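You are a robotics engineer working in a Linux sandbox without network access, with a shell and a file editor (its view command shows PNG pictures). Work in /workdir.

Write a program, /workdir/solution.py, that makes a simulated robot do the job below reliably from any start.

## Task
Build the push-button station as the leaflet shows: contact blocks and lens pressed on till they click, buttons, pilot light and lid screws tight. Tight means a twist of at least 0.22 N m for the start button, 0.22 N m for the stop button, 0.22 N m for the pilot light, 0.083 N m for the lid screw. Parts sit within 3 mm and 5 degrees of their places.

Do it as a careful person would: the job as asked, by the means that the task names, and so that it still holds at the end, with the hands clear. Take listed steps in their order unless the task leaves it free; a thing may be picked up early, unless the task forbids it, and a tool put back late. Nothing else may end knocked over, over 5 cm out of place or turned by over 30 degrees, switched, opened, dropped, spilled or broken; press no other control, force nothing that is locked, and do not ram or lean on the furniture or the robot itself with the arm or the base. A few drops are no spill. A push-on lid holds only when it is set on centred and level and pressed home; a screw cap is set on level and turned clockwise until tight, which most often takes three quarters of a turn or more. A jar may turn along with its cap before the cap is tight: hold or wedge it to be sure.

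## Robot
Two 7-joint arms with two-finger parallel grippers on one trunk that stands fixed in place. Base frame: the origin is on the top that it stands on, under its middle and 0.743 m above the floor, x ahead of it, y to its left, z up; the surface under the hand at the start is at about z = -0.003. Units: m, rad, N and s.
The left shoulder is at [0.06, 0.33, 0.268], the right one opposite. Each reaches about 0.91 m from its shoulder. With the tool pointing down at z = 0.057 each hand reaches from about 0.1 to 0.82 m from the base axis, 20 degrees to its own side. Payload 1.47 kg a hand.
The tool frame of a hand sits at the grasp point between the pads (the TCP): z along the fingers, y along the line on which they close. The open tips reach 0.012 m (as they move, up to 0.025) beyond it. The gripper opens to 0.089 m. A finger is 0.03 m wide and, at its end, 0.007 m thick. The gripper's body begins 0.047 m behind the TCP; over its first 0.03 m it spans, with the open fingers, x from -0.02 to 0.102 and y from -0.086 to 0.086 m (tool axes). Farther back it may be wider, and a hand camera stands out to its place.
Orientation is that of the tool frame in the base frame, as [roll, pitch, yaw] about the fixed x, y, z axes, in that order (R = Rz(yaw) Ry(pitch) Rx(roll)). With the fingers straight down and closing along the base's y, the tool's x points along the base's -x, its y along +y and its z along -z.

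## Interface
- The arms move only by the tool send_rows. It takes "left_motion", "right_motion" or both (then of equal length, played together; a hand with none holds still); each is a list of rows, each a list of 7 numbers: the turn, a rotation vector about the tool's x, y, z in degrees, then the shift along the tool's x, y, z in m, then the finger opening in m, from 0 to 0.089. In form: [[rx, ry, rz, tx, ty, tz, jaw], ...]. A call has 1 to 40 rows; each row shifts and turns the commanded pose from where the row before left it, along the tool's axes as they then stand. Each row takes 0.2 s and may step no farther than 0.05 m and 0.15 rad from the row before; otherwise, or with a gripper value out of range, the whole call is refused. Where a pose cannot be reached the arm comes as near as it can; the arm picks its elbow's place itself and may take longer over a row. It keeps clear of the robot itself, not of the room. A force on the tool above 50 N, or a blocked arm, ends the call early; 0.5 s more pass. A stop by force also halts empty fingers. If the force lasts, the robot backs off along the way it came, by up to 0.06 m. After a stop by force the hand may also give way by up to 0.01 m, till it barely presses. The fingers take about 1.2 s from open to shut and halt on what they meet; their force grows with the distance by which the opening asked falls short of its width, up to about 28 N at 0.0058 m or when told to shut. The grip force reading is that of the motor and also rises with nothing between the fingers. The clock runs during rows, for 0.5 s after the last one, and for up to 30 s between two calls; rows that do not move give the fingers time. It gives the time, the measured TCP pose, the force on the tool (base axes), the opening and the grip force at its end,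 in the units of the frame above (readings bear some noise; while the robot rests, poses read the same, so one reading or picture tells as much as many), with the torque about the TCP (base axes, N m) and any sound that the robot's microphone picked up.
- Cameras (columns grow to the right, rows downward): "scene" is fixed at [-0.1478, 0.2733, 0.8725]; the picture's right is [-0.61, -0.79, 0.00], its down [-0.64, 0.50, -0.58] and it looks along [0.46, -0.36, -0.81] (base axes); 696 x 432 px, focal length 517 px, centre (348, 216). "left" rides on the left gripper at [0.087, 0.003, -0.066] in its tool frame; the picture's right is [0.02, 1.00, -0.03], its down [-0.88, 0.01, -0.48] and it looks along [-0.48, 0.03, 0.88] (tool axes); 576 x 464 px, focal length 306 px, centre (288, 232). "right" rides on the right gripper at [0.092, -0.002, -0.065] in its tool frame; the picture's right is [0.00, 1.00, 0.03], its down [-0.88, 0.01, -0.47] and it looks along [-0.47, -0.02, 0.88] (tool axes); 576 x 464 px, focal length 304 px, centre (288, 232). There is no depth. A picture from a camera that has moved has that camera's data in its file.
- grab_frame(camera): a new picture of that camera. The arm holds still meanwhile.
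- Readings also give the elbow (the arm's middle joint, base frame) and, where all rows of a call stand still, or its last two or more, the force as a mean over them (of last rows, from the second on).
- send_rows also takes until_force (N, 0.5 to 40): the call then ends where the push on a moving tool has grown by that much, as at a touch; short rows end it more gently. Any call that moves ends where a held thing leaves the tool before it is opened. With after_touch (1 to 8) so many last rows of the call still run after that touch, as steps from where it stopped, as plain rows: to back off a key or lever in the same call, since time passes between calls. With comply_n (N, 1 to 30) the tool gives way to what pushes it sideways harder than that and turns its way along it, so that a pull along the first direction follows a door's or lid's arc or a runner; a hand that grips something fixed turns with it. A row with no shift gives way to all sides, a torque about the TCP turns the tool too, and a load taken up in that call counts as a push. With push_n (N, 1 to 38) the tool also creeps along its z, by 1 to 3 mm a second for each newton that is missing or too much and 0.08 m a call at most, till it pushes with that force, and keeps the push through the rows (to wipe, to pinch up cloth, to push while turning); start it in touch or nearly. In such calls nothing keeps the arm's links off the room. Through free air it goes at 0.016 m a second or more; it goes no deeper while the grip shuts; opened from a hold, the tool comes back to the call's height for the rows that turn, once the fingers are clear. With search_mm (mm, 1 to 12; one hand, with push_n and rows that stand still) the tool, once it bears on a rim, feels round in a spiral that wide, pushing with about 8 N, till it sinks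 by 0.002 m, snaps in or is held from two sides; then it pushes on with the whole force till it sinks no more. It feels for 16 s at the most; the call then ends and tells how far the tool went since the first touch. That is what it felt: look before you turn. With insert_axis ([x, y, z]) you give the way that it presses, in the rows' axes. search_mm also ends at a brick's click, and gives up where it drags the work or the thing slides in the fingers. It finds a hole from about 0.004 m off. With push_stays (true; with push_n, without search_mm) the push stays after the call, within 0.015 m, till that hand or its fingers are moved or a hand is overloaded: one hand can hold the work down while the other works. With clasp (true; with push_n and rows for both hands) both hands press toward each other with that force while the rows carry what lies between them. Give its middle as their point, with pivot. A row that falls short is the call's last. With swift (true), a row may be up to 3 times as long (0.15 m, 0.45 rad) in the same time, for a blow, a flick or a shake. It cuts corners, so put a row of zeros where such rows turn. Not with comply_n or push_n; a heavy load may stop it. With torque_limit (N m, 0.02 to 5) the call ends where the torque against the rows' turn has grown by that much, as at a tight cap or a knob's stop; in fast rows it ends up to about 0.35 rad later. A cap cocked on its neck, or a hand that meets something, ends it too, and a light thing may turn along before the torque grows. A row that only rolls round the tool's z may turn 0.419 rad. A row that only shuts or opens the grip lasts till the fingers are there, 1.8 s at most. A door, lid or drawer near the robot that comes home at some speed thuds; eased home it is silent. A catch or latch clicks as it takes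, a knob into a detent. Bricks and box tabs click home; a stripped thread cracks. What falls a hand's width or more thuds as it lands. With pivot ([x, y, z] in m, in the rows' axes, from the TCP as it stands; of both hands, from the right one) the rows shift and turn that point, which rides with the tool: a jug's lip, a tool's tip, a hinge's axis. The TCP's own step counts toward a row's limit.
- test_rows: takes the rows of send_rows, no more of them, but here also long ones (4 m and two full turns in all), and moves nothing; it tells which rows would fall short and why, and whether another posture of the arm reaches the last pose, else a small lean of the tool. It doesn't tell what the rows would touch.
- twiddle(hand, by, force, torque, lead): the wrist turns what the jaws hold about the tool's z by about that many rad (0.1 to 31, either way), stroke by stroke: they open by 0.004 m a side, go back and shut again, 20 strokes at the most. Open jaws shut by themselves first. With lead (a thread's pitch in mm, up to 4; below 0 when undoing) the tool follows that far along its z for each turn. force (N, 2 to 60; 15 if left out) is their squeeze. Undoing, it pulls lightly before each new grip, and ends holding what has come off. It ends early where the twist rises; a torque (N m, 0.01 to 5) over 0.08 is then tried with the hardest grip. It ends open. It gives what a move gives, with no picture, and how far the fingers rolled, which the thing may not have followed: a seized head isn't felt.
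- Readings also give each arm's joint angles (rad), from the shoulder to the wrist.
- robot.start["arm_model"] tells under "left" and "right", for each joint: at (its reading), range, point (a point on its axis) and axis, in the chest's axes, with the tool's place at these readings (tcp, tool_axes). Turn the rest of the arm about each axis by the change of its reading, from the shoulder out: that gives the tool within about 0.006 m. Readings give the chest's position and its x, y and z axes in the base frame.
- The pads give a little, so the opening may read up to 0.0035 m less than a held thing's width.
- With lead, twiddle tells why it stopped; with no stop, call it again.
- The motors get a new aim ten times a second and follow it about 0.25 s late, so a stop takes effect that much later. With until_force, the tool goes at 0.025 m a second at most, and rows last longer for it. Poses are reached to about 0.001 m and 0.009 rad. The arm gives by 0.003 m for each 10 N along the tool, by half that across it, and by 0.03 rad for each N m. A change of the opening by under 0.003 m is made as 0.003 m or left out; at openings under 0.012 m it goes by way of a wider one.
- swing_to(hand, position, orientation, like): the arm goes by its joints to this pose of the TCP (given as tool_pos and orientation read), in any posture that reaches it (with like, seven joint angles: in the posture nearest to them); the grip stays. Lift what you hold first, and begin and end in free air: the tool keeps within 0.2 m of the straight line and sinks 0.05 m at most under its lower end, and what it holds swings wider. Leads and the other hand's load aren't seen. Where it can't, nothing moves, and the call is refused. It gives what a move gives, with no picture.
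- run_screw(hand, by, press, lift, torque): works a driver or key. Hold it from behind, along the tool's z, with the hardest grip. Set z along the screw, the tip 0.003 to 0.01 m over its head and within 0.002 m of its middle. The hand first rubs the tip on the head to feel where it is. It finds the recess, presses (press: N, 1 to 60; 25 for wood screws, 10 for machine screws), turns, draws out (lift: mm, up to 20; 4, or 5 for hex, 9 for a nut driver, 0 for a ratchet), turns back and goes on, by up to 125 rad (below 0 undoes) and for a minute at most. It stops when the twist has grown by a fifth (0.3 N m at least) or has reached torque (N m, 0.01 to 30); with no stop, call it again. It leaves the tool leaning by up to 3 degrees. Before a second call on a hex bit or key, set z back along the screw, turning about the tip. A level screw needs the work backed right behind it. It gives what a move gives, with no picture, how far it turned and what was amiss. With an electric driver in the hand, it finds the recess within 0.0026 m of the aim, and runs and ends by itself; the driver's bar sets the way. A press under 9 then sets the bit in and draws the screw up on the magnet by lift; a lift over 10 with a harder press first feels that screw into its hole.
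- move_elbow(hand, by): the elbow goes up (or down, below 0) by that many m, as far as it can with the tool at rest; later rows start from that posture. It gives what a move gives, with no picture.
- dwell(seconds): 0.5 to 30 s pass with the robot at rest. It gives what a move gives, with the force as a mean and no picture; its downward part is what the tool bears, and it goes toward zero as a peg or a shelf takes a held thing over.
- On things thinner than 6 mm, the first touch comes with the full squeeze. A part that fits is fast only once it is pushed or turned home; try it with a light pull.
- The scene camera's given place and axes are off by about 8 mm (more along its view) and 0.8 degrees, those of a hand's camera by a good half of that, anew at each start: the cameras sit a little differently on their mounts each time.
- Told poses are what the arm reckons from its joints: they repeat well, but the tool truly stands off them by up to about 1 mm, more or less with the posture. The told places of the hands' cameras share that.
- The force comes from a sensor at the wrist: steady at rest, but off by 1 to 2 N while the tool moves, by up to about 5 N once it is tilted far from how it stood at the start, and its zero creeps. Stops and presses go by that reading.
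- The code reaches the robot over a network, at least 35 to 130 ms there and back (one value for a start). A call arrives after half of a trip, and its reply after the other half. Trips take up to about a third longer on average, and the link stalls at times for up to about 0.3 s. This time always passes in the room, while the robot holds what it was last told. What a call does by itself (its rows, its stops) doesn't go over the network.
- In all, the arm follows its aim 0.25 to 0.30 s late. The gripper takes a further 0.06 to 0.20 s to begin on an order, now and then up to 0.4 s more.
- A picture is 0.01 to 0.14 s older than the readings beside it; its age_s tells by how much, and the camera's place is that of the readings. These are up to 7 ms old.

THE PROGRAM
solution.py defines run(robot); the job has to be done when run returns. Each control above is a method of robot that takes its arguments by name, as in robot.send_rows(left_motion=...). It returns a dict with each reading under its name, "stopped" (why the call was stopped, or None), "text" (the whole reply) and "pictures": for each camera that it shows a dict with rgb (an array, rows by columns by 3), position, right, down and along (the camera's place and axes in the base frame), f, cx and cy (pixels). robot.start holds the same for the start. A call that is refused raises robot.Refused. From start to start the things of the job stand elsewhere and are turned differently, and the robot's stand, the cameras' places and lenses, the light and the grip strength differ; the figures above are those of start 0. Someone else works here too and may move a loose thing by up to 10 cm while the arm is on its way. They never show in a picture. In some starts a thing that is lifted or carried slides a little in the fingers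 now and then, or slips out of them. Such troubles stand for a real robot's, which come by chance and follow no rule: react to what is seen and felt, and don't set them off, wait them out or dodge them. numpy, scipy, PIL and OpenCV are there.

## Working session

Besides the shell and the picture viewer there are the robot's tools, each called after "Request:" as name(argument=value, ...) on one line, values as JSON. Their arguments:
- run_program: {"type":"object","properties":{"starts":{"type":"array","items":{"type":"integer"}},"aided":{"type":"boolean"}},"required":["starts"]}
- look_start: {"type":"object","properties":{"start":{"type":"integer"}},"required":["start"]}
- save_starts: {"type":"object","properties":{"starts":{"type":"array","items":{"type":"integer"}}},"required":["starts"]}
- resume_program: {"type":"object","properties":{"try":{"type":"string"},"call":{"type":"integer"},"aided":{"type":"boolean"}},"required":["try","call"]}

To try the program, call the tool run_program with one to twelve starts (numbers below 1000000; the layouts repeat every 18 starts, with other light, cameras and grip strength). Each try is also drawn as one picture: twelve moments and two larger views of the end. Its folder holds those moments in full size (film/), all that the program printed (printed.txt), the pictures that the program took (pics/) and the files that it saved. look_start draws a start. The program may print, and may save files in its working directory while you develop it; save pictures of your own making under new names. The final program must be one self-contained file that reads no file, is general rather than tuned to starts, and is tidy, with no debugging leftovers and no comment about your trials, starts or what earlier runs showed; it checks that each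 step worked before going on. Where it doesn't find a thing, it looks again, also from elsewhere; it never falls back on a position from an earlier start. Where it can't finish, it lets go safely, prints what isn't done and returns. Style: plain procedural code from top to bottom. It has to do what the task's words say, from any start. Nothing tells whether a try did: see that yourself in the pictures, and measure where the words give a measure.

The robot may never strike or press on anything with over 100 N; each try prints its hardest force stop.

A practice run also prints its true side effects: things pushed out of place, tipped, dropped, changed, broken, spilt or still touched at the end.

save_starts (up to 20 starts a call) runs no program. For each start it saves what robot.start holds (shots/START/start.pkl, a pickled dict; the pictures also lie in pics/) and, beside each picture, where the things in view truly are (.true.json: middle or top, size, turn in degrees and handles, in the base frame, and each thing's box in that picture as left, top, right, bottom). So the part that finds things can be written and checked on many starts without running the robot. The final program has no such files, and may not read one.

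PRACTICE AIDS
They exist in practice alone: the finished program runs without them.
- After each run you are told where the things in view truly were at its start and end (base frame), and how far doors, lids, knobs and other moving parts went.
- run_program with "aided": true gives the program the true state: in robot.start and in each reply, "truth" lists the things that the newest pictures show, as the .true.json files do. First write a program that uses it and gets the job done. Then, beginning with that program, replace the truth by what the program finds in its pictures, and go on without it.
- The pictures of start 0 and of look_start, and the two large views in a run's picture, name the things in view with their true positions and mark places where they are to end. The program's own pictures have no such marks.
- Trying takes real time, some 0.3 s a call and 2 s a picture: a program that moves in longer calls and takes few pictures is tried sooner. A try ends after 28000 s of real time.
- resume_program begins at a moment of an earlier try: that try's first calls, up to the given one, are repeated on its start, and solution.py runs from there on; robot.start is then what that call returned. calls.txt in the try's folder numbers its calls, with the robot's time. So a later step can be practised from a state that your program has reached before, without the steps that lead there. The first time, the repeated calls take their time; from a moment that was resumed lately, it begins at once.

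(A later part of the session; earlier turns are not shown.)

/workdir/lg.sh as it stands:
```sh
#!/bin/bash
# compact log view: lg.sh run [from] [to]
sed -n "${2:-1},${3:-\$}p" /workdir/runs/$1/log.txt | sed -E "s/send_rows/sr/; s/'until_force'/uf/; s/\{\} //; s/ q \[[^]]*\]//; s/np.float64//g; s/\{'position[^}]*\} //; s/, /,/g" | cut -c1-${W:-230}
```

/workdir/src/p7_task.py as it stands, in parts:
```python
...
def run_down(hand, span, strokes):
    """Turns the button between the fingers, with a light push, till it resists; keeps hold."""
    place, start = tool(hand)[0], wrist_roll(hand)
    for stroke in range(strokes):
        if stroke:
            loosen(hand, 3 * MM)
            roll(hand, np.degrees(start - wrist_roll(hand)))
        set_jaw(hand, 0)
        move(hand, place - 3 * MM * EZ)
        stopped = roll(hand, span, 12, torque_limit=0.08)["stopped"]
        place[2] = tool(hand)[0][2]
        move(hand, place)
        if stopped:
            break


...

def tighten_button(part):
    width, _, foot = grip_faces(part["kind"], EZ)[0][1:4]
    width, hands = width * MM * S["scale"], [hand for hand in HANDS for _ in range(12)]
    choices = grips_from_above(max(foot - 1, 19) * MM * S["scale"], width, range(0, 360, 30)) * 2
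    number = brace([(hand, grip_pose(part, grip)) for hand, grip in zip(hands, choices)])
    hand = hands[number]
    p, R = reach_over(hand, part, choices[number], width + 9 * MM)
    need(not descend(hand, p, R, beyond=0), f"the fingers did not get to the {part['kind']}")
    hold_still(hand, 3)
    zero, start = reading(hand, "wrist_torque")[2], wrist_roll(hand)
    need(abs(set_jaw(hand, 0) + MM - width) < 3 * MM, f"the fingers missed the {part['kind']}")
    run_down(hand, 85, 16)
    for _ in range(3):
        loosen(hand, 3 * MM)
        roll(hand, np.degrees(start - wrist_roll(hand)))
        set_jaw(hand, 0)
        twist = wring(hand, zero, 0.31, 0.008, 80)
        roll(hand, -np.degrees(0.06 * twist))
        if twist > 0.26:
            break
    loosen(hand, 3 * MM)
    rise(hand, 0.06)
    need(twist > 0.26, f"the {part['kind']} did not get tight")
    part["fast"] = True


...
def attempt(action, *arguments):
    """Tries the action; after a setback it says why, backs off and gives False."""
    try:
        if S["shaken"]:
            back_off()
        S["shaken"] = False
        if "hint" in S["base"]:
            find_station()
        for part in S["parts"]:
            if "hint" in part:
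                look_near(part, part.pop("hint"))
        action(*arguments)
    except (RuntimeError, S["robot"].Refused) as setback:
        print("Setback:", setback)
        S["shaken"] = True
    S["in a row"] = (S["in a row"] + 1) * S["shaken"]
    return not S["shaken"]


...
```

```bash
cd /workdir
cat lq.sh; for r in 0 8 13 14 11; do echo "== $r"; grep -E "^== (tighten|install scr)|# (wring|brace|over (screw|driver))|run_screw|^!!|inhand (screw|driver)" runs/041_start$r/log.txt | sed -E 's/ [0-9.]+\/[0-9]+ run_screw.*\}/ RUN/; s/ F .* q \[.*, ([-0-9.]+)\]/ j\1/; s/ +# //; s/, /,/g; s/ cpu [0-9.]+//; s/Setback: //; s/stopped: //; s/ (screw|driver) \[/[/; s/tighten_button//' | cut -c1-150 | tr '\n' ';' ; echo; done
```

```text
#!/bin/bash
W=330 /workdir/lg.sh "$@" | sed -E 's/ T \[[^]]*\]//' | grep -v -E "swing_to [lr]|^[0-9]+ [0-9./]+ sr . [0-9]+ \[[^]]*\] F \[-?0\.[0-9],-?0\.[0-9],-?0\.[0-9]\] w [0-9.]+ g [0-9.]+$" | awk '/^   # [-0-9.]+ \[/{printf "%s",$0; next}{printf "\n%s",$0}'; echo
== 0
==  start button;!! the right arm did not get through;==  start button;brace right [95.5,0.0,52.6] 4.78 3;!! the fingers did not get to the start button;==  pilot button;brace left [-95.5,0.0,52.6] 1.75 18;wring 0.32;==  stop button;brace left [-95.5,0.0,52.6] 1.72 16;wring 0.41;==  start button;!! the right arm did not get through;==  start button;brace left [-100.0,0.0,61.9] 2.61 15;!! the fingers did not get to the start button;!! Stopped: a step failed again and again;!! Not done: green block,green block,red block,red block,white block,blue block,black grommet,white grommet,start button,screw,screw,lens;
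== 8
!! the left arm did not get through;!! the left arm did not get through;==  start button;brace right [106.4,0.0,60.9] 3.08 4;wring 0.63;==  pilot button;brace left [-108.1,0.0,66.5] 1.75 19;wring 0.35;==  stop button;brace left [-108.1,0.0,66.5] 1.7 19;wring 0.46;== install screw;inhand[-0.1,-0.1,-0.1] [-0.0,-0.1,-0.0] 0.34;over[0.1,0.1,8.4] ;over[0.1,0.1,8.4] ;over[0.2,-1.0,-0.0] seen;== install screw;!! the fingers missed the screw;== install screw;!! the screw was not found;== install screw;inhand[-5.9,-0.0,1.0] [-0.0,-0.1,-0.0] 0.34;over[0.4,-0.2,12.6] ;over[0.4,-0.2,12.6] ;over[0.4,-0.2,12.6] ;inhand[-0.0,0.0,-0.1] [0.0,-0.1,0.0] 0.37;over[-0.3,0.4,12.8] ;over[-0.3,0.4,12.8] ;over[-0.3,0.4,12.8] ;over[-0.2,-0.9,12.9] ;over[-0.2,-0.9,12.9] ;over[-0.2,-0.9,12.9] ;inhand[-0.1,0.0,-0.2] [0.0,-0.1,0.0] 0.39;over[0.8,0.5,12.3] ;over[0.8,0.5,12.3] ;over[0.8,0.5,12.3] ;over[-1.1,0.1,12.9] ;over[-1.1,0.1,12.9] ;over[-1.1,0.1,12.9] ;over[0.8,-0.8,12.8] ;over[0.8,-0.8,12.8] ;over[0.8,-0.8,12.8] ;inhand[1.4,-0.0,-0.3] [0.0,-0.0,-0.0] 0.36;over[-0.0,1.1,13.8] ;over[-0.0,1.1,13.8] ;over[-0.0,1.1,13.8] ;over[-1.1,-1.0,14.0] ;over[-1.1,-1.0,14.0] ;over[-1.1,-1.0,14.0] ;over[1.8,0.6,8.6] ;over[1.8,0.6,8.6] ;over[-0.6,-1.6,4.2] seen;== tighten_screws ;inhand[0.6,-0.4,0.5] [0.3,-0.5,0.2] 0.63;810 RUN [276.4,206.7,240.9] j2.46 turned: 3.526 the bit has found no recess;over[10.7,6.0,1.7] ;inhand[-0.4,0.1,-0.2] [-0.1,0.4,-0.1] 0.63;818 RUN [270.6,198.0,243.6] j2.6 turned: 8.098;inhand[-1.2,-0.1,0.4] [-0.1,-0.2,-0.0] 0.71;!! the box is not where it was;
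== 13
==  start button;brace right [96.8,0.0,50.7] 2.01 4;wring 0.47;==  pilot button;brace left [-96.8,0.0,50.7] 1.88 17;wring 0.32;==  stop button;brace left [-99.8,0.0,54.1] 1.93 16;wring 0.41;== install screw;inhand[0.0,0.0,0.0] [0.0,0.1,-0.0] 0.59;over[-0.3,-0.1,8.1] ;over[-0.3,-0.1,8.1] ;over[0.5,0.5,4.0] seen;== install screw;inhand[0.1,0.1,0.2] [-0.0,0.0,-0.0] 0.43;over[0.1,-0.7,7.6] ;over[0.1,-0.7,7.6] ;over[0.8,-0.9,-0.0] seen;== tighten_screws ;inhand[0.9,-0.4,0.4] [0.1,-0.4,0.0] 0.62;530 RUN [290.4,106.3,228.1] j2.35 turned: 1.239 the bit has found no recess;over[5.9,0.3,2.0] ;inhand[-0.7,-0.1,-0.0] [0.0,0.2,-0.0] 0.63;538 RUN [279.9,102.6,227.7] j2.41 turned: 0.367 the bit has found no recess;over[2.1,-5.9,1.6] ;inhand[1.5,-0.1,-0.7] [0.2,0.8,0.1] 0.61;544 RUN [277.1,93.8,226.0] j0.48 turned: 0.0 the bit has found no recess;over[3.5,0.0,0.6] ;wring 0.02;!! the right arm did not get through;== tighten_screws ;inhand[-0.4,0.1,0.4] [-0.1,0.0,-0.1] 0.73;!! the screwdriver did not go into its stand;== tighten_screws ;inhand[-0.9,0.0,0.5] [-0.2,-0.0,-0.1] 0.71;!! the screwdriver did not go into its stand;== tighten_screws ;inhand[-0.1,0.2,0.2] [0.0,-0.1,-0.0] 0.72;inhand[0.3,-0.5,-0.3] [0.3,-0.4,0.2] 0.6;590 RUN [267.9,93.5,216.8] j-0.84 turned: 6.685 the bit has slid off the head;over[2.0,-2.2,-8.2] ;wring 0.01;inhand[-0.2,-0.0,0.1] [-0.1,-0.2,-0.1] 0.64;603 RUN [261.1,94.2,215.5] j0.74 turned: 0.0 the bit has slid off the head;over[2.0,0.9,-9.5] ;wring 0.01;inhand[-0.7,0.2,0.6] [-0.0,0.4,-0.0] 0.63;618 RUN [263.9,92.6,163.4] j0.08 turned: 0.0 the bit has found no recess;over[2.5,3.9,-60.7] ;wring 0.06;inhand[-2.0,0.8,-0.9] [-0.8,-1.4,-0.5] 0.47;!! the box is not where it was;!! Stopped: the screwdriver's work failed again and again;inhand[-0.5,0.2,-0.3] [-0.1,-1.4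,-0.1] 0.55;!! Not done: green block,green block,red block,red block,white block,blue block,black grommet,white grommet,screw,screw,lens;
== 14
!! the fingers missed the green plate;==  start button;brace right [99.0,0.0,53.8] 1.67 2;wring 0.38;==  pilot button;brace left [-96.0,0.0,50.5] 2.37 17;wring 0.34;==  stop button;brace right [99.0,0.0,53.8] 1.67 5;wring 0.42;== install screw;inhand[-7.2,0.0,2.3] [0.0,-0.2,0.0] 0.43;over[0.3,0.1,8.2] ;over[0.3,0.1,8.2] ;over[0.9,0.6,-0.0] seen;== install screw;inhand[0.7,0.1,-2.0] [-0.0,-0.1,0.0] 0.33;inhand[0.2,0.1,0.3] [-0.0,0.1,0.0] 0.42;over[0.2,0.1,9.3] ;over[0.2,0.1,9.3] ;over[0.2,0.1,3.9] seen;== tighten_screws ;inhand[0.2,0.1,-0.2] [0.1,-0.3,0.1] 0.72;607 RUN [283.3,-12.6,230.7] j3.03 turned: 4.381;inhand[-0.0,0.3,-2.3] [-0.6,0.6,-0.5] 0.6;615 RUN [281.7,-17.4,228.6] j0.21 turned: 0.0 the bit has found no recess;over[3.6,-0.0,5.3] ;inhand[-0.2,0.0,-0.9] [0.1,-0.9,0.1] 0.61;621 RUN [273.9,-22.2,226.8] j3.03 turned: 9.495;inhand[-0.4,-0.1,-0.7] [-0.1,-0.2,-0.1] 0.53;629 RUN [273.9,-33.0,224.0] j1.91 turned: 9.529 the bit has left its recess;over[23.9,-5.0,2.7] ;inhand[-1.1,-0.3,1.2] [-0.1,0.9,-0.1] 0.47;637 RUN [271.1,-35.8,219.7] j-2.63 turned: 0.0 the bit has found no recess;over[12.2,-20.8,-2.7] ;wring 0.0;inhand[-0.1,0.2,-0.7] [-0.2,-1.3,-0.2] 0.55;652 RUN [271.6,-32.9,216.4] j-1.09 turned: 3.787 the twist has grown;over[-3.3,-2.8,-5.4] ;wring 0.0;!! a screw did not get tight;== tighten_screws ;inhand[-1.5,-0.9,-0.1] [1.3,0.2,1.0] 0.33;!! the screwdriver did not go into its stand;== tighten_screws ;inhand[-0.8,0.4,-1.7] [-0.4,0.6,-0.3] 0.45;!! the screwdriver did not go into its stand;== tighten_screws ;inhand[-0.1,-0.3,-0.6] [0.1,-0.5,0.1] 0.47;!! the screwdriver did not go into its stand;!! Stopped: the screwdriver's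 work failed again and again;
== 11
==  start button;brace left [-106.0,0.0,65.3] 2.57 16;wring 0.59;==  pilot button;brace left [-98.8,0.0,51.2] 1.71 19;wring 0.42;==  stop button;brace left [-101.7,0.0,54.8] 2.06 16;wring 0.47;== install screw;inhand[-0.1,-0.1,-0.2] [-0.0,-0.0,0.0] 0.52;inhand[-0.0,-0.0,-0.0] [-0.0,-0.1,0.0] 0.44;over[-0.5,0.7,8.2] ;over[-0.5,0.7,8.2] ;over[-0.4,1.1,-0.0] seen;== install screw;inhand[-1.4,0.1,0.5] [-0.0,-0.0,0.0] 0.38;over[-0.2,0.4,12.5] ;over[-0.2,0.4,12.5] ;over[-0.2,0.4,12.5] ;inhand[0.2,0.1,0.2] [0.0,-0.0,0.0] 0.35;over[-0.9,0.4,12.7] ;over[-0.9,0.4,12.7] ;over[-0.9,0.4,12.7] ;over[0.1,-0.9,8.0] ;over[0.1,-0.9,8.0] ;over[-1.3,-0.6,0.0] seen;== tighten_screws ;inhand[-0.4,-0.3,0.5] [0.3,0.2,0.2] 0.66;545 RUN [220.5,-10.5,233.5] j-0.09 stops so far: 1,the hardest at 50 N turned: 0.07 the twist has grown;over[-2.5,0.7,-1.8] ;wring 0.13;inhand[-0.9,0.1,1.3] [-0.1,-0.1,-0.1] 0.28;563 RUN [180.7,-213.2,231.7] j-0.26 stops so far: 1,the hardest at 50 N turned: 0.0 the bit has found no recess;over[-1.3,2.4,-4.4] ;wring 0.01;inhand[0.3,-0.1,0.9] [0.2,-0.3,0.1] 0.22;578 RUN [178.1,-210.3,215.6] j0.38 stops so far: 1,the hardest at 50 N turned: 0.0 the bit has slid off the head;over[2.0,4.8,-20.6] ;wring 0.0;inhand[1.4,-0.4,-0.2] [0.1,1.0,0.1] 0.18;!! the box is not where it was;== tighten_screws ;inhand[-0.2,-0.2,-1.0] [0.0,-0.8,0.0] 0.19;!! the screwdriver did not go into its stand;== tighten_screws ;inhand[0.9,-0.2,-0.8] [0.2,0.0,0.1] 0.18;!! the screwdriver did not go into its stand;== tighten_screws ;inhand[-0.2,-0.5,-0.9] [0.3,-1.3,0.2] 0.19;!! the screwdriver did not go into its stand;!! Stopped: the screwdriver's work failed again and again;inhand[0.7,0.1,-2.2] [-0.0,-1.3,-0.0] 0.2;!! the screwdriver did not go into its stand;
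```

```bash
cd /workdir && wc -l src/*.py dev/*.py && ls
```

```text
   212 src/p1_geom.py
   109 src/p2_parts.py
   268 src/p3_vision.py
   355 src/p4_motion.py
   489 src/p5_survey.py
   356 src/p6_handle.py
   497 src/p7_task.py
    16 dev/c1.py
    22 dev/c2.py
    34 dev/c3.py
    20 dev/c4.py
    18 dev/c5.py
    45 dev/c6.py
    26 dev/c7.py
    15 dev/diag.py
   135 dev/dry.py
    17 dev/e1.py
    11 dev/e2.py
    33 dev/e3.py
    13 dev/e4.py
    33 dev/e5.py
    42 dev/e6.py
    12 dev/e7.py
     8 dev/e8.py
     6 dev/e9.py
    42 dev/hooks0.py
    52 dev/hooks_log.py
    46 dev/hooks_task.py
    57 dev/kin0.py
    53 dev/lib0.py
    16 dev/mont.py
     4 dev/noblocks.py
    21 dev/o1.py
    14 dev/o2.py
    32 dev/o3.py
    14 dev/o4.py
    45 dev/o5.py
    23 dev/o6.py
    13 dev/o7.py
    24 dev/o8.py
   102 dev/off.py
   132 dev/p1_geom.py
   194 dev/p3_vision.py
     9 dev/stat.py
    13 dev/sub.py
    12 dev/t1.py
     8 dev/t10.py
    14 dev/t11.py
    19 dev/t12.py
    22 dev/t13.py
    13 dev/t14.py
    30 dev/t15.py
    12 dev/t16.py
    19 dev/t17.py
    13 dev/t18.py
     8 dev/t19.py
    29 dev/t2.py
    13 dev/t20.py
     9 dev/t21.py
     8 dev/t22.py
    11 dev/t23.py
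    42 dev/t24.py
    28 dev/t3.py
    12 dev/t30.py
    11 dev/t31.py
    12 dev/t32.py
     7 dev/t33.py
     7 dev/t34.py
    19 dev/t4.py
    14 dev/t40.py
    11 dev/t5.py
     9 dev/t6.py
    13 dev/t7.py
    16 dev/t8.py
    22 dev/t9.py
   184 dev/vis_dev.py
    12 dev/vw.py
     8 dev/x.py
  4365 total
dev
dry.sh
lg.sh
lq.sh
mk.sh
old
pics
runs
sb.sh
shots
solution.py
src
start0
v
```

```bash
cd /workdir && cat src/p7*.py
```

```text
# ---------------------------------------------------------------- seating parts

def over_seat(part, body=None):
    """How far the part stands from its seat, in mm along the base's axes."""
    return to_body(S["base"], (body or part)["t"]) / MM - part["seat"]


def look_at_station(hand, part, goal):
    """Brings the held part to the goal and fits both it and the station afresh."""
    travel(hand, *tool_for(part, goal))
    view = snap(hand)
    fit_in_hand(hand, part, view)
    refit(S["base"], [view])


def lower_in(hand, part, yaw):
    """Sets the held part into its seat as far as a light push takes it; where it catches, it feels around."""
    rim, rest, limit = FITS[family(part["kind"])][:3]
    S["avoid"].append((hand, *tool_for(part, seat_pose(part, 0, yaw))))
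    lookout = seat_pose(part, max(42, 60 - part["seat"][2]), yaw)
    if part["kind"] == "lid":
        sides = [seat_pose(part, 50, yaw, (0, y)) for y in (-95, 95)]
        poses, cloud = [tool_for(part, side) for side in sides], obstacles(coarse=True)
        lookout = sides[np.argmin(postures(hand, poses)[1] - [100 * path_clearance(hand, [p], [R], cloud) for p, R in poses])]
    for k in range(9 if part["kind"] == "screw" else 6):
        if k % 3 == 0 or k == 1:
            look_at_station(hand, part, lookout)
            move(hand, *tool_for(part, seat_pose(part, max(rim + 11, 26), yaw)))
        aside = turn(EZ, 137 * k)[:2, 0] * 0.5 * np.sqrt(k)
        descend(hand, *tool_for(part, seat_pose(part, rest, yaw, aside)), (rim - rest + 2.5) * MM, 2.5 * MM)
        if over_seat(part)[2] > limit and family(part["kind"]) not in ("screw", "plate"):
            hold_still(hand, 3, push_n=12, search_mm=3)
            ease_off(hand)
        if over_seat(part)[2] < limit or "snap" in S["heard"]:
            return S["avoid"].pop()
        rise(hand, max(rim + 3 - over_seat(part)[2], 3) * MM)
    raise RuntimeError(f"the {part['kind']} did not go in")


def ease_off(hand):
    hold_still(hand, 6, push_n=float(max(1.0, 1.5 + S["unloaded"][hand][2])))


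def press(hand):
    """Pushes firmly along the fingers and eases off; tells whether something clicked."""
    for force in (30, 38):
        if "snap" not in S["heard"]:
            hold_still(hand, 6, push_n=force)
    ease_off(hand)
    return "snap" in S["heard"]


def grips_from_above(height, width, azimuths):
    """Grips along a part's axis, with the fingertips at this height on it."""
    return [{"p": EZ * (height + pad_tip(width) + MM), "R": pointing_down(azimuth), "width": width, "cost": 0}
            for azimuth in azimuths]


def reach_over(hand, part, grip, jaw):
    """Takes the empty hand over a seated part, looks at the station and gives the grip's pose."""
    p, R = grip_pose(part, grip)
    travel(hand, p + 0.06 * EZ, R)
    set_jaw(hand, jaw)
    refit(S["base"], [snap(hand)])
    p, R = grip_pose(part, grip)
    move(hand, p + 0.03 * EZ, R)
    return p, R


def press_home(part):
    """Presses a seated block or lens with the fingertips till it clicks."""
    height, width, step = (15, 0.0, 30) if part["kind"] == "lens" else (33, 0.014, 180)
    choices = grips_from_above((height + 4) * MM * S["scale"], width, range(0, 360, step))
    cost, hand, grip, _ = carries([part], [part], choices, obstacles([part]))[0]
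    need(np.isfinite(cost), f"the {part['kind']} is out of reach")
    S["heard"] = ""
    descend(hand, *reach_over(hand, part, grip, width), beyond=8 * MM)
    clicked = press(hand)
    sunk = grip_pose(part, grip)[0][2] - tool(hand)[0][2]
    rise(hand, 0.05)
    need(clicked or sunk > 3 * MM, f"the {part['kind']} did not click")
    part["fast"] = True


def in_seat(part, body):
    """Whether the body stands as the part does in its seat."""
    limit, _, symmetry = FITS[family(part["kind"])][2:]
    off, R = over_seat(part, body), S["base"]["R"].T @ body["R"]
    askew = 0 if is_round(part["kind"]) else abs((heading(R[:, 0]) + symmetry / 2) % symmetry - symmetry / 2)
    return norm(off[:2]) < 2.5 and off[2] < limit + 0.5 and max(askew, angle_between(R[:, 2], EZ)) < 5


def sits_well(part, views):
    """Whether the views show the part in its seat."""
    others, fits = in_sight_of(part), []
    for body in (seat_pose(part, over) for over in {0, min(FITS[family(part["kind"])][1], 4)}):
        body["t"] += best_shift(body, views, lattice([EX, EY], [2 * MM] * 2, 0.5 * MM), 1.5, others)[0]
        fits.append(refine(body, views, (2 * MM, 2 * MM, MM, 0.02, 0.02, 0.03), others))
    fit = max(fits, key=lambda fit: judge(fit, views, others))
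    return judge(fit, views, others) > 0.22 and in_seat(part, fit)


def confirm_seat(hand, part):
    """Looks at the seated part from where the hand is and, in doubt, from all round."""
    part.update(seat_pose(part), seated=True)
    base, lid = S["base"], part["kind"] == "lid"
    station = {**base, "kind": "box", "shape": S["shapes"]["box"]} if lid else base
    for distance in (0.2, 0.26) if lid else (0, 0.16, 0.22):
        views = close_ups(hand, middle(part), distance) if distance else [snap(hand)]
        fit = settled(station, views, [] if lid else in_sight_of(base))
        if convincing(fit):
            base.update(t=fit["t"], R=turn(EZ, heading(fit["R"][:, 0])))
            follow_base()
            if sits_well(part, views):
                return base.update(kind=station["kind"], shape=station["shape"])
    refit(base, views)
    forget(part)
    raise RuntimeError(f"the {part['kind']} does not sit in its place")


def install(part):
    """Fetches the part and puts it into its seat."""
    look_for(part)
    kind = family(part["kind"])
    floor, symmetry = FITS[kind][3:]
    if "fast" in part and in_seat(part, part):
        return part.update(seat_pose(part), seated=True)
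    hand, yaw = fetch(part, [{**seat_pose(part, 8 * (kind == "screw"), yaw), "yaw": yaw} for yaw in range(0, 360, symmetry)], floor)
    S["heard"] = ""
    lower_in(hand, part, yaw)
    part["fast"] = press(hand) if kind in ("block", "lens") else kind not in ("button", "screw")
    let_go(hand, part, 2.5 * MM)
    if kind == "button":
        part.update(seat_pose(part), seated=True)
        roll(hand, np.degrees(-wrist_roll(hand)) - 150)
        run_down(hand, 300, 2)
        loosen(hand, 3 * MM)
    rise(hand, 0.06)
    confirm_seat(hand, part)


# ---------------------------------------------------------------- holding the station

def awkwardness(places, axis, tall):
    """How badly a station on these places, with its length along the axis, suits two hands."""
    ends = [places + k * 0.09 * axis for k in (1, -1)]
    crowding = sum(np.maximum(0.15 - tall[cell_of(end)], 0) for end in ends)
    return norm((places - 0.3 * EX)[..., :2] / [0.1, 0.08]) ** 2 + 5 * axis[0] ** 2 + 100 * crowding


def place_station():
    """Moves the base between the arms if that gives the hands clearly more room."""
    base, places = S["base"], lattice([EX, EY], [0.16, 0.2], 0.01) + 0.32 * EX
    clear = np.ones(MAP_SIZE[::-1], np.uint8)
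    clear[cell_of(S["fixtures"][S["fixtures"][:, 2] > S["table"] + 0.065])] = 0
    tall, room = cv2.distanceTransform(clear, cv2.DIST_L2, 5) * CELL, free_room(base)
    outline = np.vstack([lattice([EX, EY], [0.1, 0.03], 0.0099), lattice([EX, EY], [0.015, 0.043], 0.014)]) * S["scale"]
    now, goals = awkwardness(base["t"], base["R"][:, 0], tall), []
    for R in (turn(EZ, yaw) for yaw in range(0, 360, 10)):
        cost = awkwardness(places, R[:, 0], tall)
        cost[room[cell_of(places[:, None] + outline @ R.T)].min(1) < 0.018] = np.inf
        if cost.min() < 0.7 * now - 1:
            goals.append({**resting("base", R, places[cost.argmin()]), "cost": cost.min()})
    if goals:
        carry_out(base, carries([base], goals, grips("base", [floor_under(base)]), obstacles([base]))[0])


def arm_cloud(hand, q, jaw):
    """Points on the gripper and the forearm in this posture."""
    p, R = (value[0] for value in forward(hand, q[None])[:2])
    halves = np.vstack([np.stack(np.meshgrid(*[np.linspace(a, b, int((b - a) / 0.015) + 2) for a, b in ends.T]), -1).reshape(-1, 3)
                        for ends in gripper_boxes(jaw)])
    balls = spine(hand, q)[:6, None] + 0.06 * unit(lattice(np.eye(3), [2] * 3, 1))
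    return np.vstack([np.vstack([halves, halves * [1, -1, 1]]) @ R.T + p, balls.reshape(-1, 3)])


def braces(hand):
    """The ways in which this hand can hold the station by one of its ends."""
    width, found = 58.2 * MM * S["scale"], []
    for end in (-1, 1):
        for lean, height in ((-25, 32), (-35, 37), (-45, 44), (-53, 51), (68, 40), (78, 40)):
            R = pointing_down(90 + 90 * end * np.sign(lean), lean)
            grip = {"p": vec(86 * end, 0, height) * MM * S["scale"] - R[:, 2] * pad_tip(width), "R": R, "width": width + 0.014}
            cost = grip_costs(hand, [grip], [S["base"]], obstacles([S["base"]]))[0, 0] + abs(lean) / 60
            if np.isfinite(cost):
                q = postures(hand, [grip_pose(S["base"], grip)])[0][0]
                found.append({**grip, "hand": hand, "cost": cost, "cloud": arm_cloud(hand, q, width), "spine": spine(hand, q)})
    return found


def brace(jobs):
    """Holds the station for one of the jobs, each a hand and the pose from which it turns; gives the job's number."""
    release()
    options, cloud, plans = {hand: braces(other_hand(hand)) for hand in HANDS}, obstacles([S["base"]]), []
    for number, (hand, (p, R)) in enumerate(jobs):
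        poses = [(p, R @ turn(EZ, angle)) for angle in (0, 45, 90)]
        qs, costs = lifting_postures(hand, poses)
        if np.isfinite(costs).all() and np.ptp(qs, axis=0).max() < 2 and min(clearance(p, R, 0.045, cloud) for p, R in poses) > 5 * MM:
            spines = [spine(hand, q) for q in qs]
            for option in options[hand]:
                room = min(min(clearance(p, R, 0.045, option["cloud"]), arm_clearance(points, option["cloud"]),
                               self_clearance(hand, points, option["spine"][:13])) for points, (p, R) in zip(spines, poses))
                plans += [(costs.max() + option["cost"] + 0.03 / room, number, option)] if room > 4 * MM else []
    need(plans, "the station cannot be held")
    _, number, option = min(plans, key=lambda plan: plan[0])
    hand, (p, R) = option["hand"], grip_pose(S["base"], option)
    S["avoid"].append((hand, p, R))
    travel(hand, p + 0.06 * EZ, R)
    set_jaw(hand, option["width"] + 4 * MM)
    refit(S["base"], [snap(hand)])
    S["brace"], S["resting"][hand] = option, option["spine"][:13]
    need(not move(hand, *grip_pose(S["base"], option), step=0.01, until_force=8)["stopped"], "the holding hand met something")
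    need(abs(set_jaw(hand, 0) - 57 * MM * S["scale"]) < 4 * MM, "the holding hand missed the station")
    S["avoid"].pop()
    return number


def release():
    """Lets go of the station and clears the holding hand away."""
    if S["brace"]:
        hand = S["brace"]["hand"]
        park(other_hand(hand))
        work_with(hand)
        S["brace"] = None
        loosen(hand, 8 * MM)
        rise(hand, 0.06)


# ---------------------------------------------------------------- tightening

def wrist_roll(hand):
    """The last joint's angle, counted the way that tightens."""
    arm = S["arm"][hand]
    return reading(hand, "joint angles")[6] * np.sign(arm["axis"][6] @ arm["R"][:, 2])


def roll(hand, degrees, step=23.0, rest=0, **options):
    count = int(abs(degrees) // step) + 1
    p, R = aim(hand)
    S["aim"][hand] = p, R @ turn(EZ, degrees)
    jaw = S["jaw"][hand]
    return send(hand, [[0, 0, degrees / count, 0, 0, 0, jaw]] * count + [[0] * 6 + [jaw]] * rest, **options)


def run_down(hand, span, strokes):
    """Turns the button between the fingers, with a light push, till it resists; keeps hold."""
    place, start = tool(hand)[0], wrist_roll(hand)
    for stroke in range(strokes):
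        if stroke:
            loosen(hand, 3 * MM)
            roll(hand, np.degrees(start - wrist_roll(hand)))
        set_jaw(hand, 0)
        move(hand, place - 3 * MM * EZ)
        stopped = roll(hand, span, 12, torque_limit=0.08)["stopped"]
        place[2] = tool(hand)[0][2]
        move(hand, place)
        if stopped:
            break


def wring(hand, zero, torque, rate, span):
    """Turns on in small steps till the twist reaches the torque; gives the greatest twist felt."""
    twist = greatest = 0.0
    while greatest < torque and span > 0:
        step = np.clip((torque - twist) / rate, 2.5, 9)
        roll(hand, step, rest=3)
        twist = reading(hand, "wrist_torque")[2] - zero
        greatest, span = max(greatest, twist), span - step
    return greatest


def tighten_button(part):
    width, _, foot = grip_faces(part["kind"], EZ)[0][1:4]
    width, hands = width * MM * S["scale"], [hand for hand in HANDS for _ in range(12)]
    choices = grips_from_above(max(foot - 1, 19) * MM * S["scale"], width, range(0, 360, 30)) * 2
    number = brace([(hand, grip_pose(part, grip)) for hand, grip in zip(hands, choices)])
    hand = hands[number]
    p, R = reach_over(hand, part, choices[number], width + 9 * MM)
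    need(not descend(hand, p, R, beyond=0), f"the fingers did not get to the {part['kind']}")
    hold_still(hand, 3)
    zero, start = reading(hand, "wrist_torque")[2], wrist_roll(hand)
    need(abs(set_jaw(hand, 0) + MM - width) < 3 * MM, f"the fingers missed the {part['kind']}")
    run_down(hand, 85, 16)
    for _ in range(3):
        loosen(hand, 3 * MM)
        roll(hand, np.degrees(start - wrist_roll(hand)))
        set_jaw(hand, 0)
        twist = wring(hand, zero, 0.31, 0.008, 80)
        roll(hand, -np.degrees(0.06 * twist))
        if twist > 0.26:
            break
    loosen(hand, 3 * MM)
    rise(hand, 0.06)
    need(twist > 0.26, f"the {part['kind']} did not get tight")
    part["fast"] = True


def spot_driver(places):
    """Looks for the screwdriver in its stand at these places; tells whether it is there."""
    for place in places[:2]:
        foot = vec(*place[:2], S["table"])
        views = close_ups(nearest_hand(foot), foot + 0.15 * EZ, 0.22, (-28, -14, 0))
        stand = [{"shape": join([box(-18, 18, -18, 18, -9, 70)]), "R": np.eye(3), "t": foot}]
        fits = [refine({**S["driver"], "R": turn(EZ, yaw), "t": foot + 7 * MM * EZ}, views, LOOSE, stand,
                       reaches=(16, 12, 8, 6, 4, 3, 2, 2)) for yaw in range(0, 180, 45)]
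        fit = max(fits, key=lambda fit: judge(fit, views, stand))
        if judge(fit, views, stand) > 0.35:
            S["stand"], S["handles"] = {"t": fit["t"], "R": fit["R"]}, [middle(fit)]
            S["driver"].update(S["stand"])
            map_fixtures()
            return True
    return False


def find_driver():
    """Makes sure that the screwdriver stands in its stand, and where."""
    driver = S["driver"]
    if spot_driver(S["handles"]):
        return
    if "from" in driver:
        look_for(driver)
        goals = [{**S["stand"], "R": S["stand"]["R"] @ turn(EZ, yaw), "yaw": yaw} for yaw in range(0, 360, 20)]
        hand, yaw = fetch(driver, goals, 90)
        stow_driver(hand, goals[yaw // 20])
    else:
        S["handles"] = handle_places(sweep(0.04))
    need(spot_driver(S["handles"]), "the screwdriver was not found")


def over_stand(hand, goal, pose):
    """The tool's pose once it has drawn the screwdriver out of the stand; it leans if the arm is too short."""
    level = np.cross(goal["t"] - shoulder(hand), EZ)
    tip = goal["t"] + goal["R"][:, 2] * 0.082 * S["scale"]
    poses = [(tip + turn(level, lean) @ (pose[0] - goal["t"]), turn(level, lean) @ pose[1]) for lean in range(8)]
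    return poses[np.argmin(postures(hand, poses)[1] + 0.15 * np.arange(8))]


def take_driver():
    """Draws the screwdriver out of its stand, held from behind; gives the hand."""
    driver, hand = S["driver"], nearest_hand(S["driver"]["t"])
    work_with(hand)
    choices = grips_from_above(0.141 * S["scale"], 30.3 * MM * S["scale"], range(0, 360, 90))
    poses, cloud = [grip_pose(driver, grip) for grip in choices], obstacles([driver])
    costs = postures(hand, poses)[1] + [k % 2 if clearance(*pose, 0.06, cloud) > 5 * MM else np.inf for k, pose in enumerate(poses)]
    need(np.isfinite(costs.min()), "the screwdriver is out of reach")
    over = over_stand(hand, driver, poses[costs.argmin()])
    travel(hand, *over)
    set_jaw(hand, 0.06)
    move(hand, *poses[costs.argmin()], step=4 * MM, until_force=5)
    need(norm(tool(hand)[0] - poses[costs.argmin()][0]) < 5 * MM, "the fingers did not get to the screwdriver")
    grasp(hand, driver, choices[costs.argmin()])
    need(not move(hand, *over, step=0.012)["stopped"], "the screwdriver did not come free")
    return hand


def stow_driver(hand, goal):
    driver = S["driver"]
    travel(hand, *over_stand(hand, goal, tool_for(driver, goal)))
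    fit_in_hand(hand, driver, snap(hand))
    p, R = tool_for(driver, goal)
    move(hand, *over_stand(hand, goal, (p, R)))
    move(hand, p - 3 * MM * EZ, R, step=5 * MM, until_force=6)
    need(norm(tool(hand)[0] - p) < 0.02, "the screwdriver did not go into its stand")
    let_go(hand, driver, 0.012)
    del driver["from"]
    move(hand, *over_stand(hand, goal, (p, R)), step=0.015)


def drive(hand, screw):
    """Runs a screw in with the held screwdriver and makes sure of its twist. A firm push keeps the station from turning."""
    driver, turns = S["driver"], range(0, 360, 30)
    driver["seat"] = screw["seat"] + 17.6 * EZ
    yaw = turns[postures(hand, [tool_for(driver, seat_pose(driver, 8, yaw)) for yaw in turns])[1].argmin()]
    for _ in range(6):
        look_at_station(hand, driver, seat_pose(driver, 24, yaw))
        move(hand, *tool_for(driver, seat_pose(driver, 8.5, yaw)), step=0.01, until_force=5)
        hold_still(hand, 3)
        zero = reading(hand, "wrist_torque")[2]
        stopped = command("run_screw", hand=hand, by=40, press=18, lift=4, torque=0.06)["stopped"]
        if stopped and over_seat(driver)[2] < 1.5:
            hold_still(hand, 6, push_n=32)
            screw["fast"] = wring(hand, zero, 0.13, 0.005, 40) > 0.105
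            ease_off(hand)
        rise(hand, 0.02)
        if screw["fast"]:
            return
    raise RuntimeError("a screw did not get tight")


def tighten_screws(screws):
    find_driver()
    if not all(screw["fast"] for screw in screws):
        hand = take_driver()
        for screw in screws:
            if not screw["fast"]:
                drive(hand, screw)
        stow_driver(hand, S["driver"]["from"])


# ---------------------------------------------------------------- the job

def back_off():
    """After a setback: puts back what the working hand holds and takes both hands into free air."""
    hand = S["working"]
    held = [part for part in S["parts"] if "held" in part]
    if not S["brace"] or S["brace"]["hand"] != hand:
        if not held and S["jaw"][hand] == 0:
            loosen(hand)
        move(hand, tool(hand)[0] + 0.05 * EZ * (tool(hand)[0][2] < 0.3), step=0.01)
    for part in held:
        if part is S["driver"] and part["from"]["R"][2, 2] > 0.9:
            stow_driver(hand, part["from"])
        else:
            put_back(hand, part)
    release()


def lay_down():
    """Lowers what a hand still holds till it touches, and lets go."""
    for part in S["parts"]:
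        if "held" in part:
            hand = part.pop("held")
            move(hand, vec(*tool(hand)[0][:2], S["table"]), step=5 * MM, until_force=4)
            loosen(hand)
            rise(hand, 0.1)


def find_station():
    """Looks for the base together with all that is seated on it."""
    base, plain = S["base"], S["base"]["shape"]
    seated = [part for part in S["parts"] if part.get("seated") and (base["kind"] == "base" or part["seat"][2] > 40)]
    S["shapes"][base["kind"]] = join([plain["piece"]] + [moved(part["shape"]["piece"], part["seat"]) for part in seated])
    try:
        look_near(base, base["hint"])
        look_for(base)
    finally:
        base["shape"] = S["shapes"][base["kind"]] = plain
    del base["hint"]
    follow_base()


def attempt(action, *arguments):
    """Tries the action; after a setback it says why, backs off and gives False."""
    try:
        if S["shaken"]:
            back_off()
        S["shaken"] = False
        if "hint" in S["base"]:
            find_station()
        for part in S["parts"]:
            if "hint" in part:
                look_near(part, part.pop("hint"))
        action(*arguments)
    except (RuntimeError, S["robot"].Refused) as setback:
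        print("Setback:", setback)
        S["shaken"] = True
    S["in a row"] = (S["in a row"] + 1) * S["shaken"]
    return not S["shaken"]


def see_to(action, parts, state, tries=6):
    """Works through the parts till each has reached the state."""
    for _ in range(tries):
        for part in parts:
            for _ in range(2):
                if not part.get(state) and not attempt(action, part):
                    part["setbacks"] = part.get("setbacks", 0) + 1
                    need(S["in a row"] < 14, "nothing works any more")
    need(all(part.get(state) for part in parts), "a step failed again and again")


def build():
    survey()
    for parts in S["steps"]:
        kind = family(parts[0]["kind"])
        if kind in ("block", "grommet", "lid"):
            attempt(place_station) or attempt(place_station)
        see_to(install, parts, "seated", 4)
        if kind == "screw":
            need(any(attempt(tighten_screws, parts) for _ in range(4)), "the screwdriver's work failed again and again")
        else:
            see_to(tighten_button if kind == "button" else press_home, parts, "fast", 2)
        release()


def run(robot):
    begin(robot)
    try:
        build()
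    except (RuntimeError, robot.Refused) as reason:
        print("Stopped:", reason)
    if not any(attempt(park, S["working"]) for _ in range(3)):
        lay_down()
    undone = [part["kind"] for part in S["parts"][1:-1] if not (part.get("seated") and part["fast"])]
    print("Not done: " + ", ".join(undone) if undone else "The station is built.")
```

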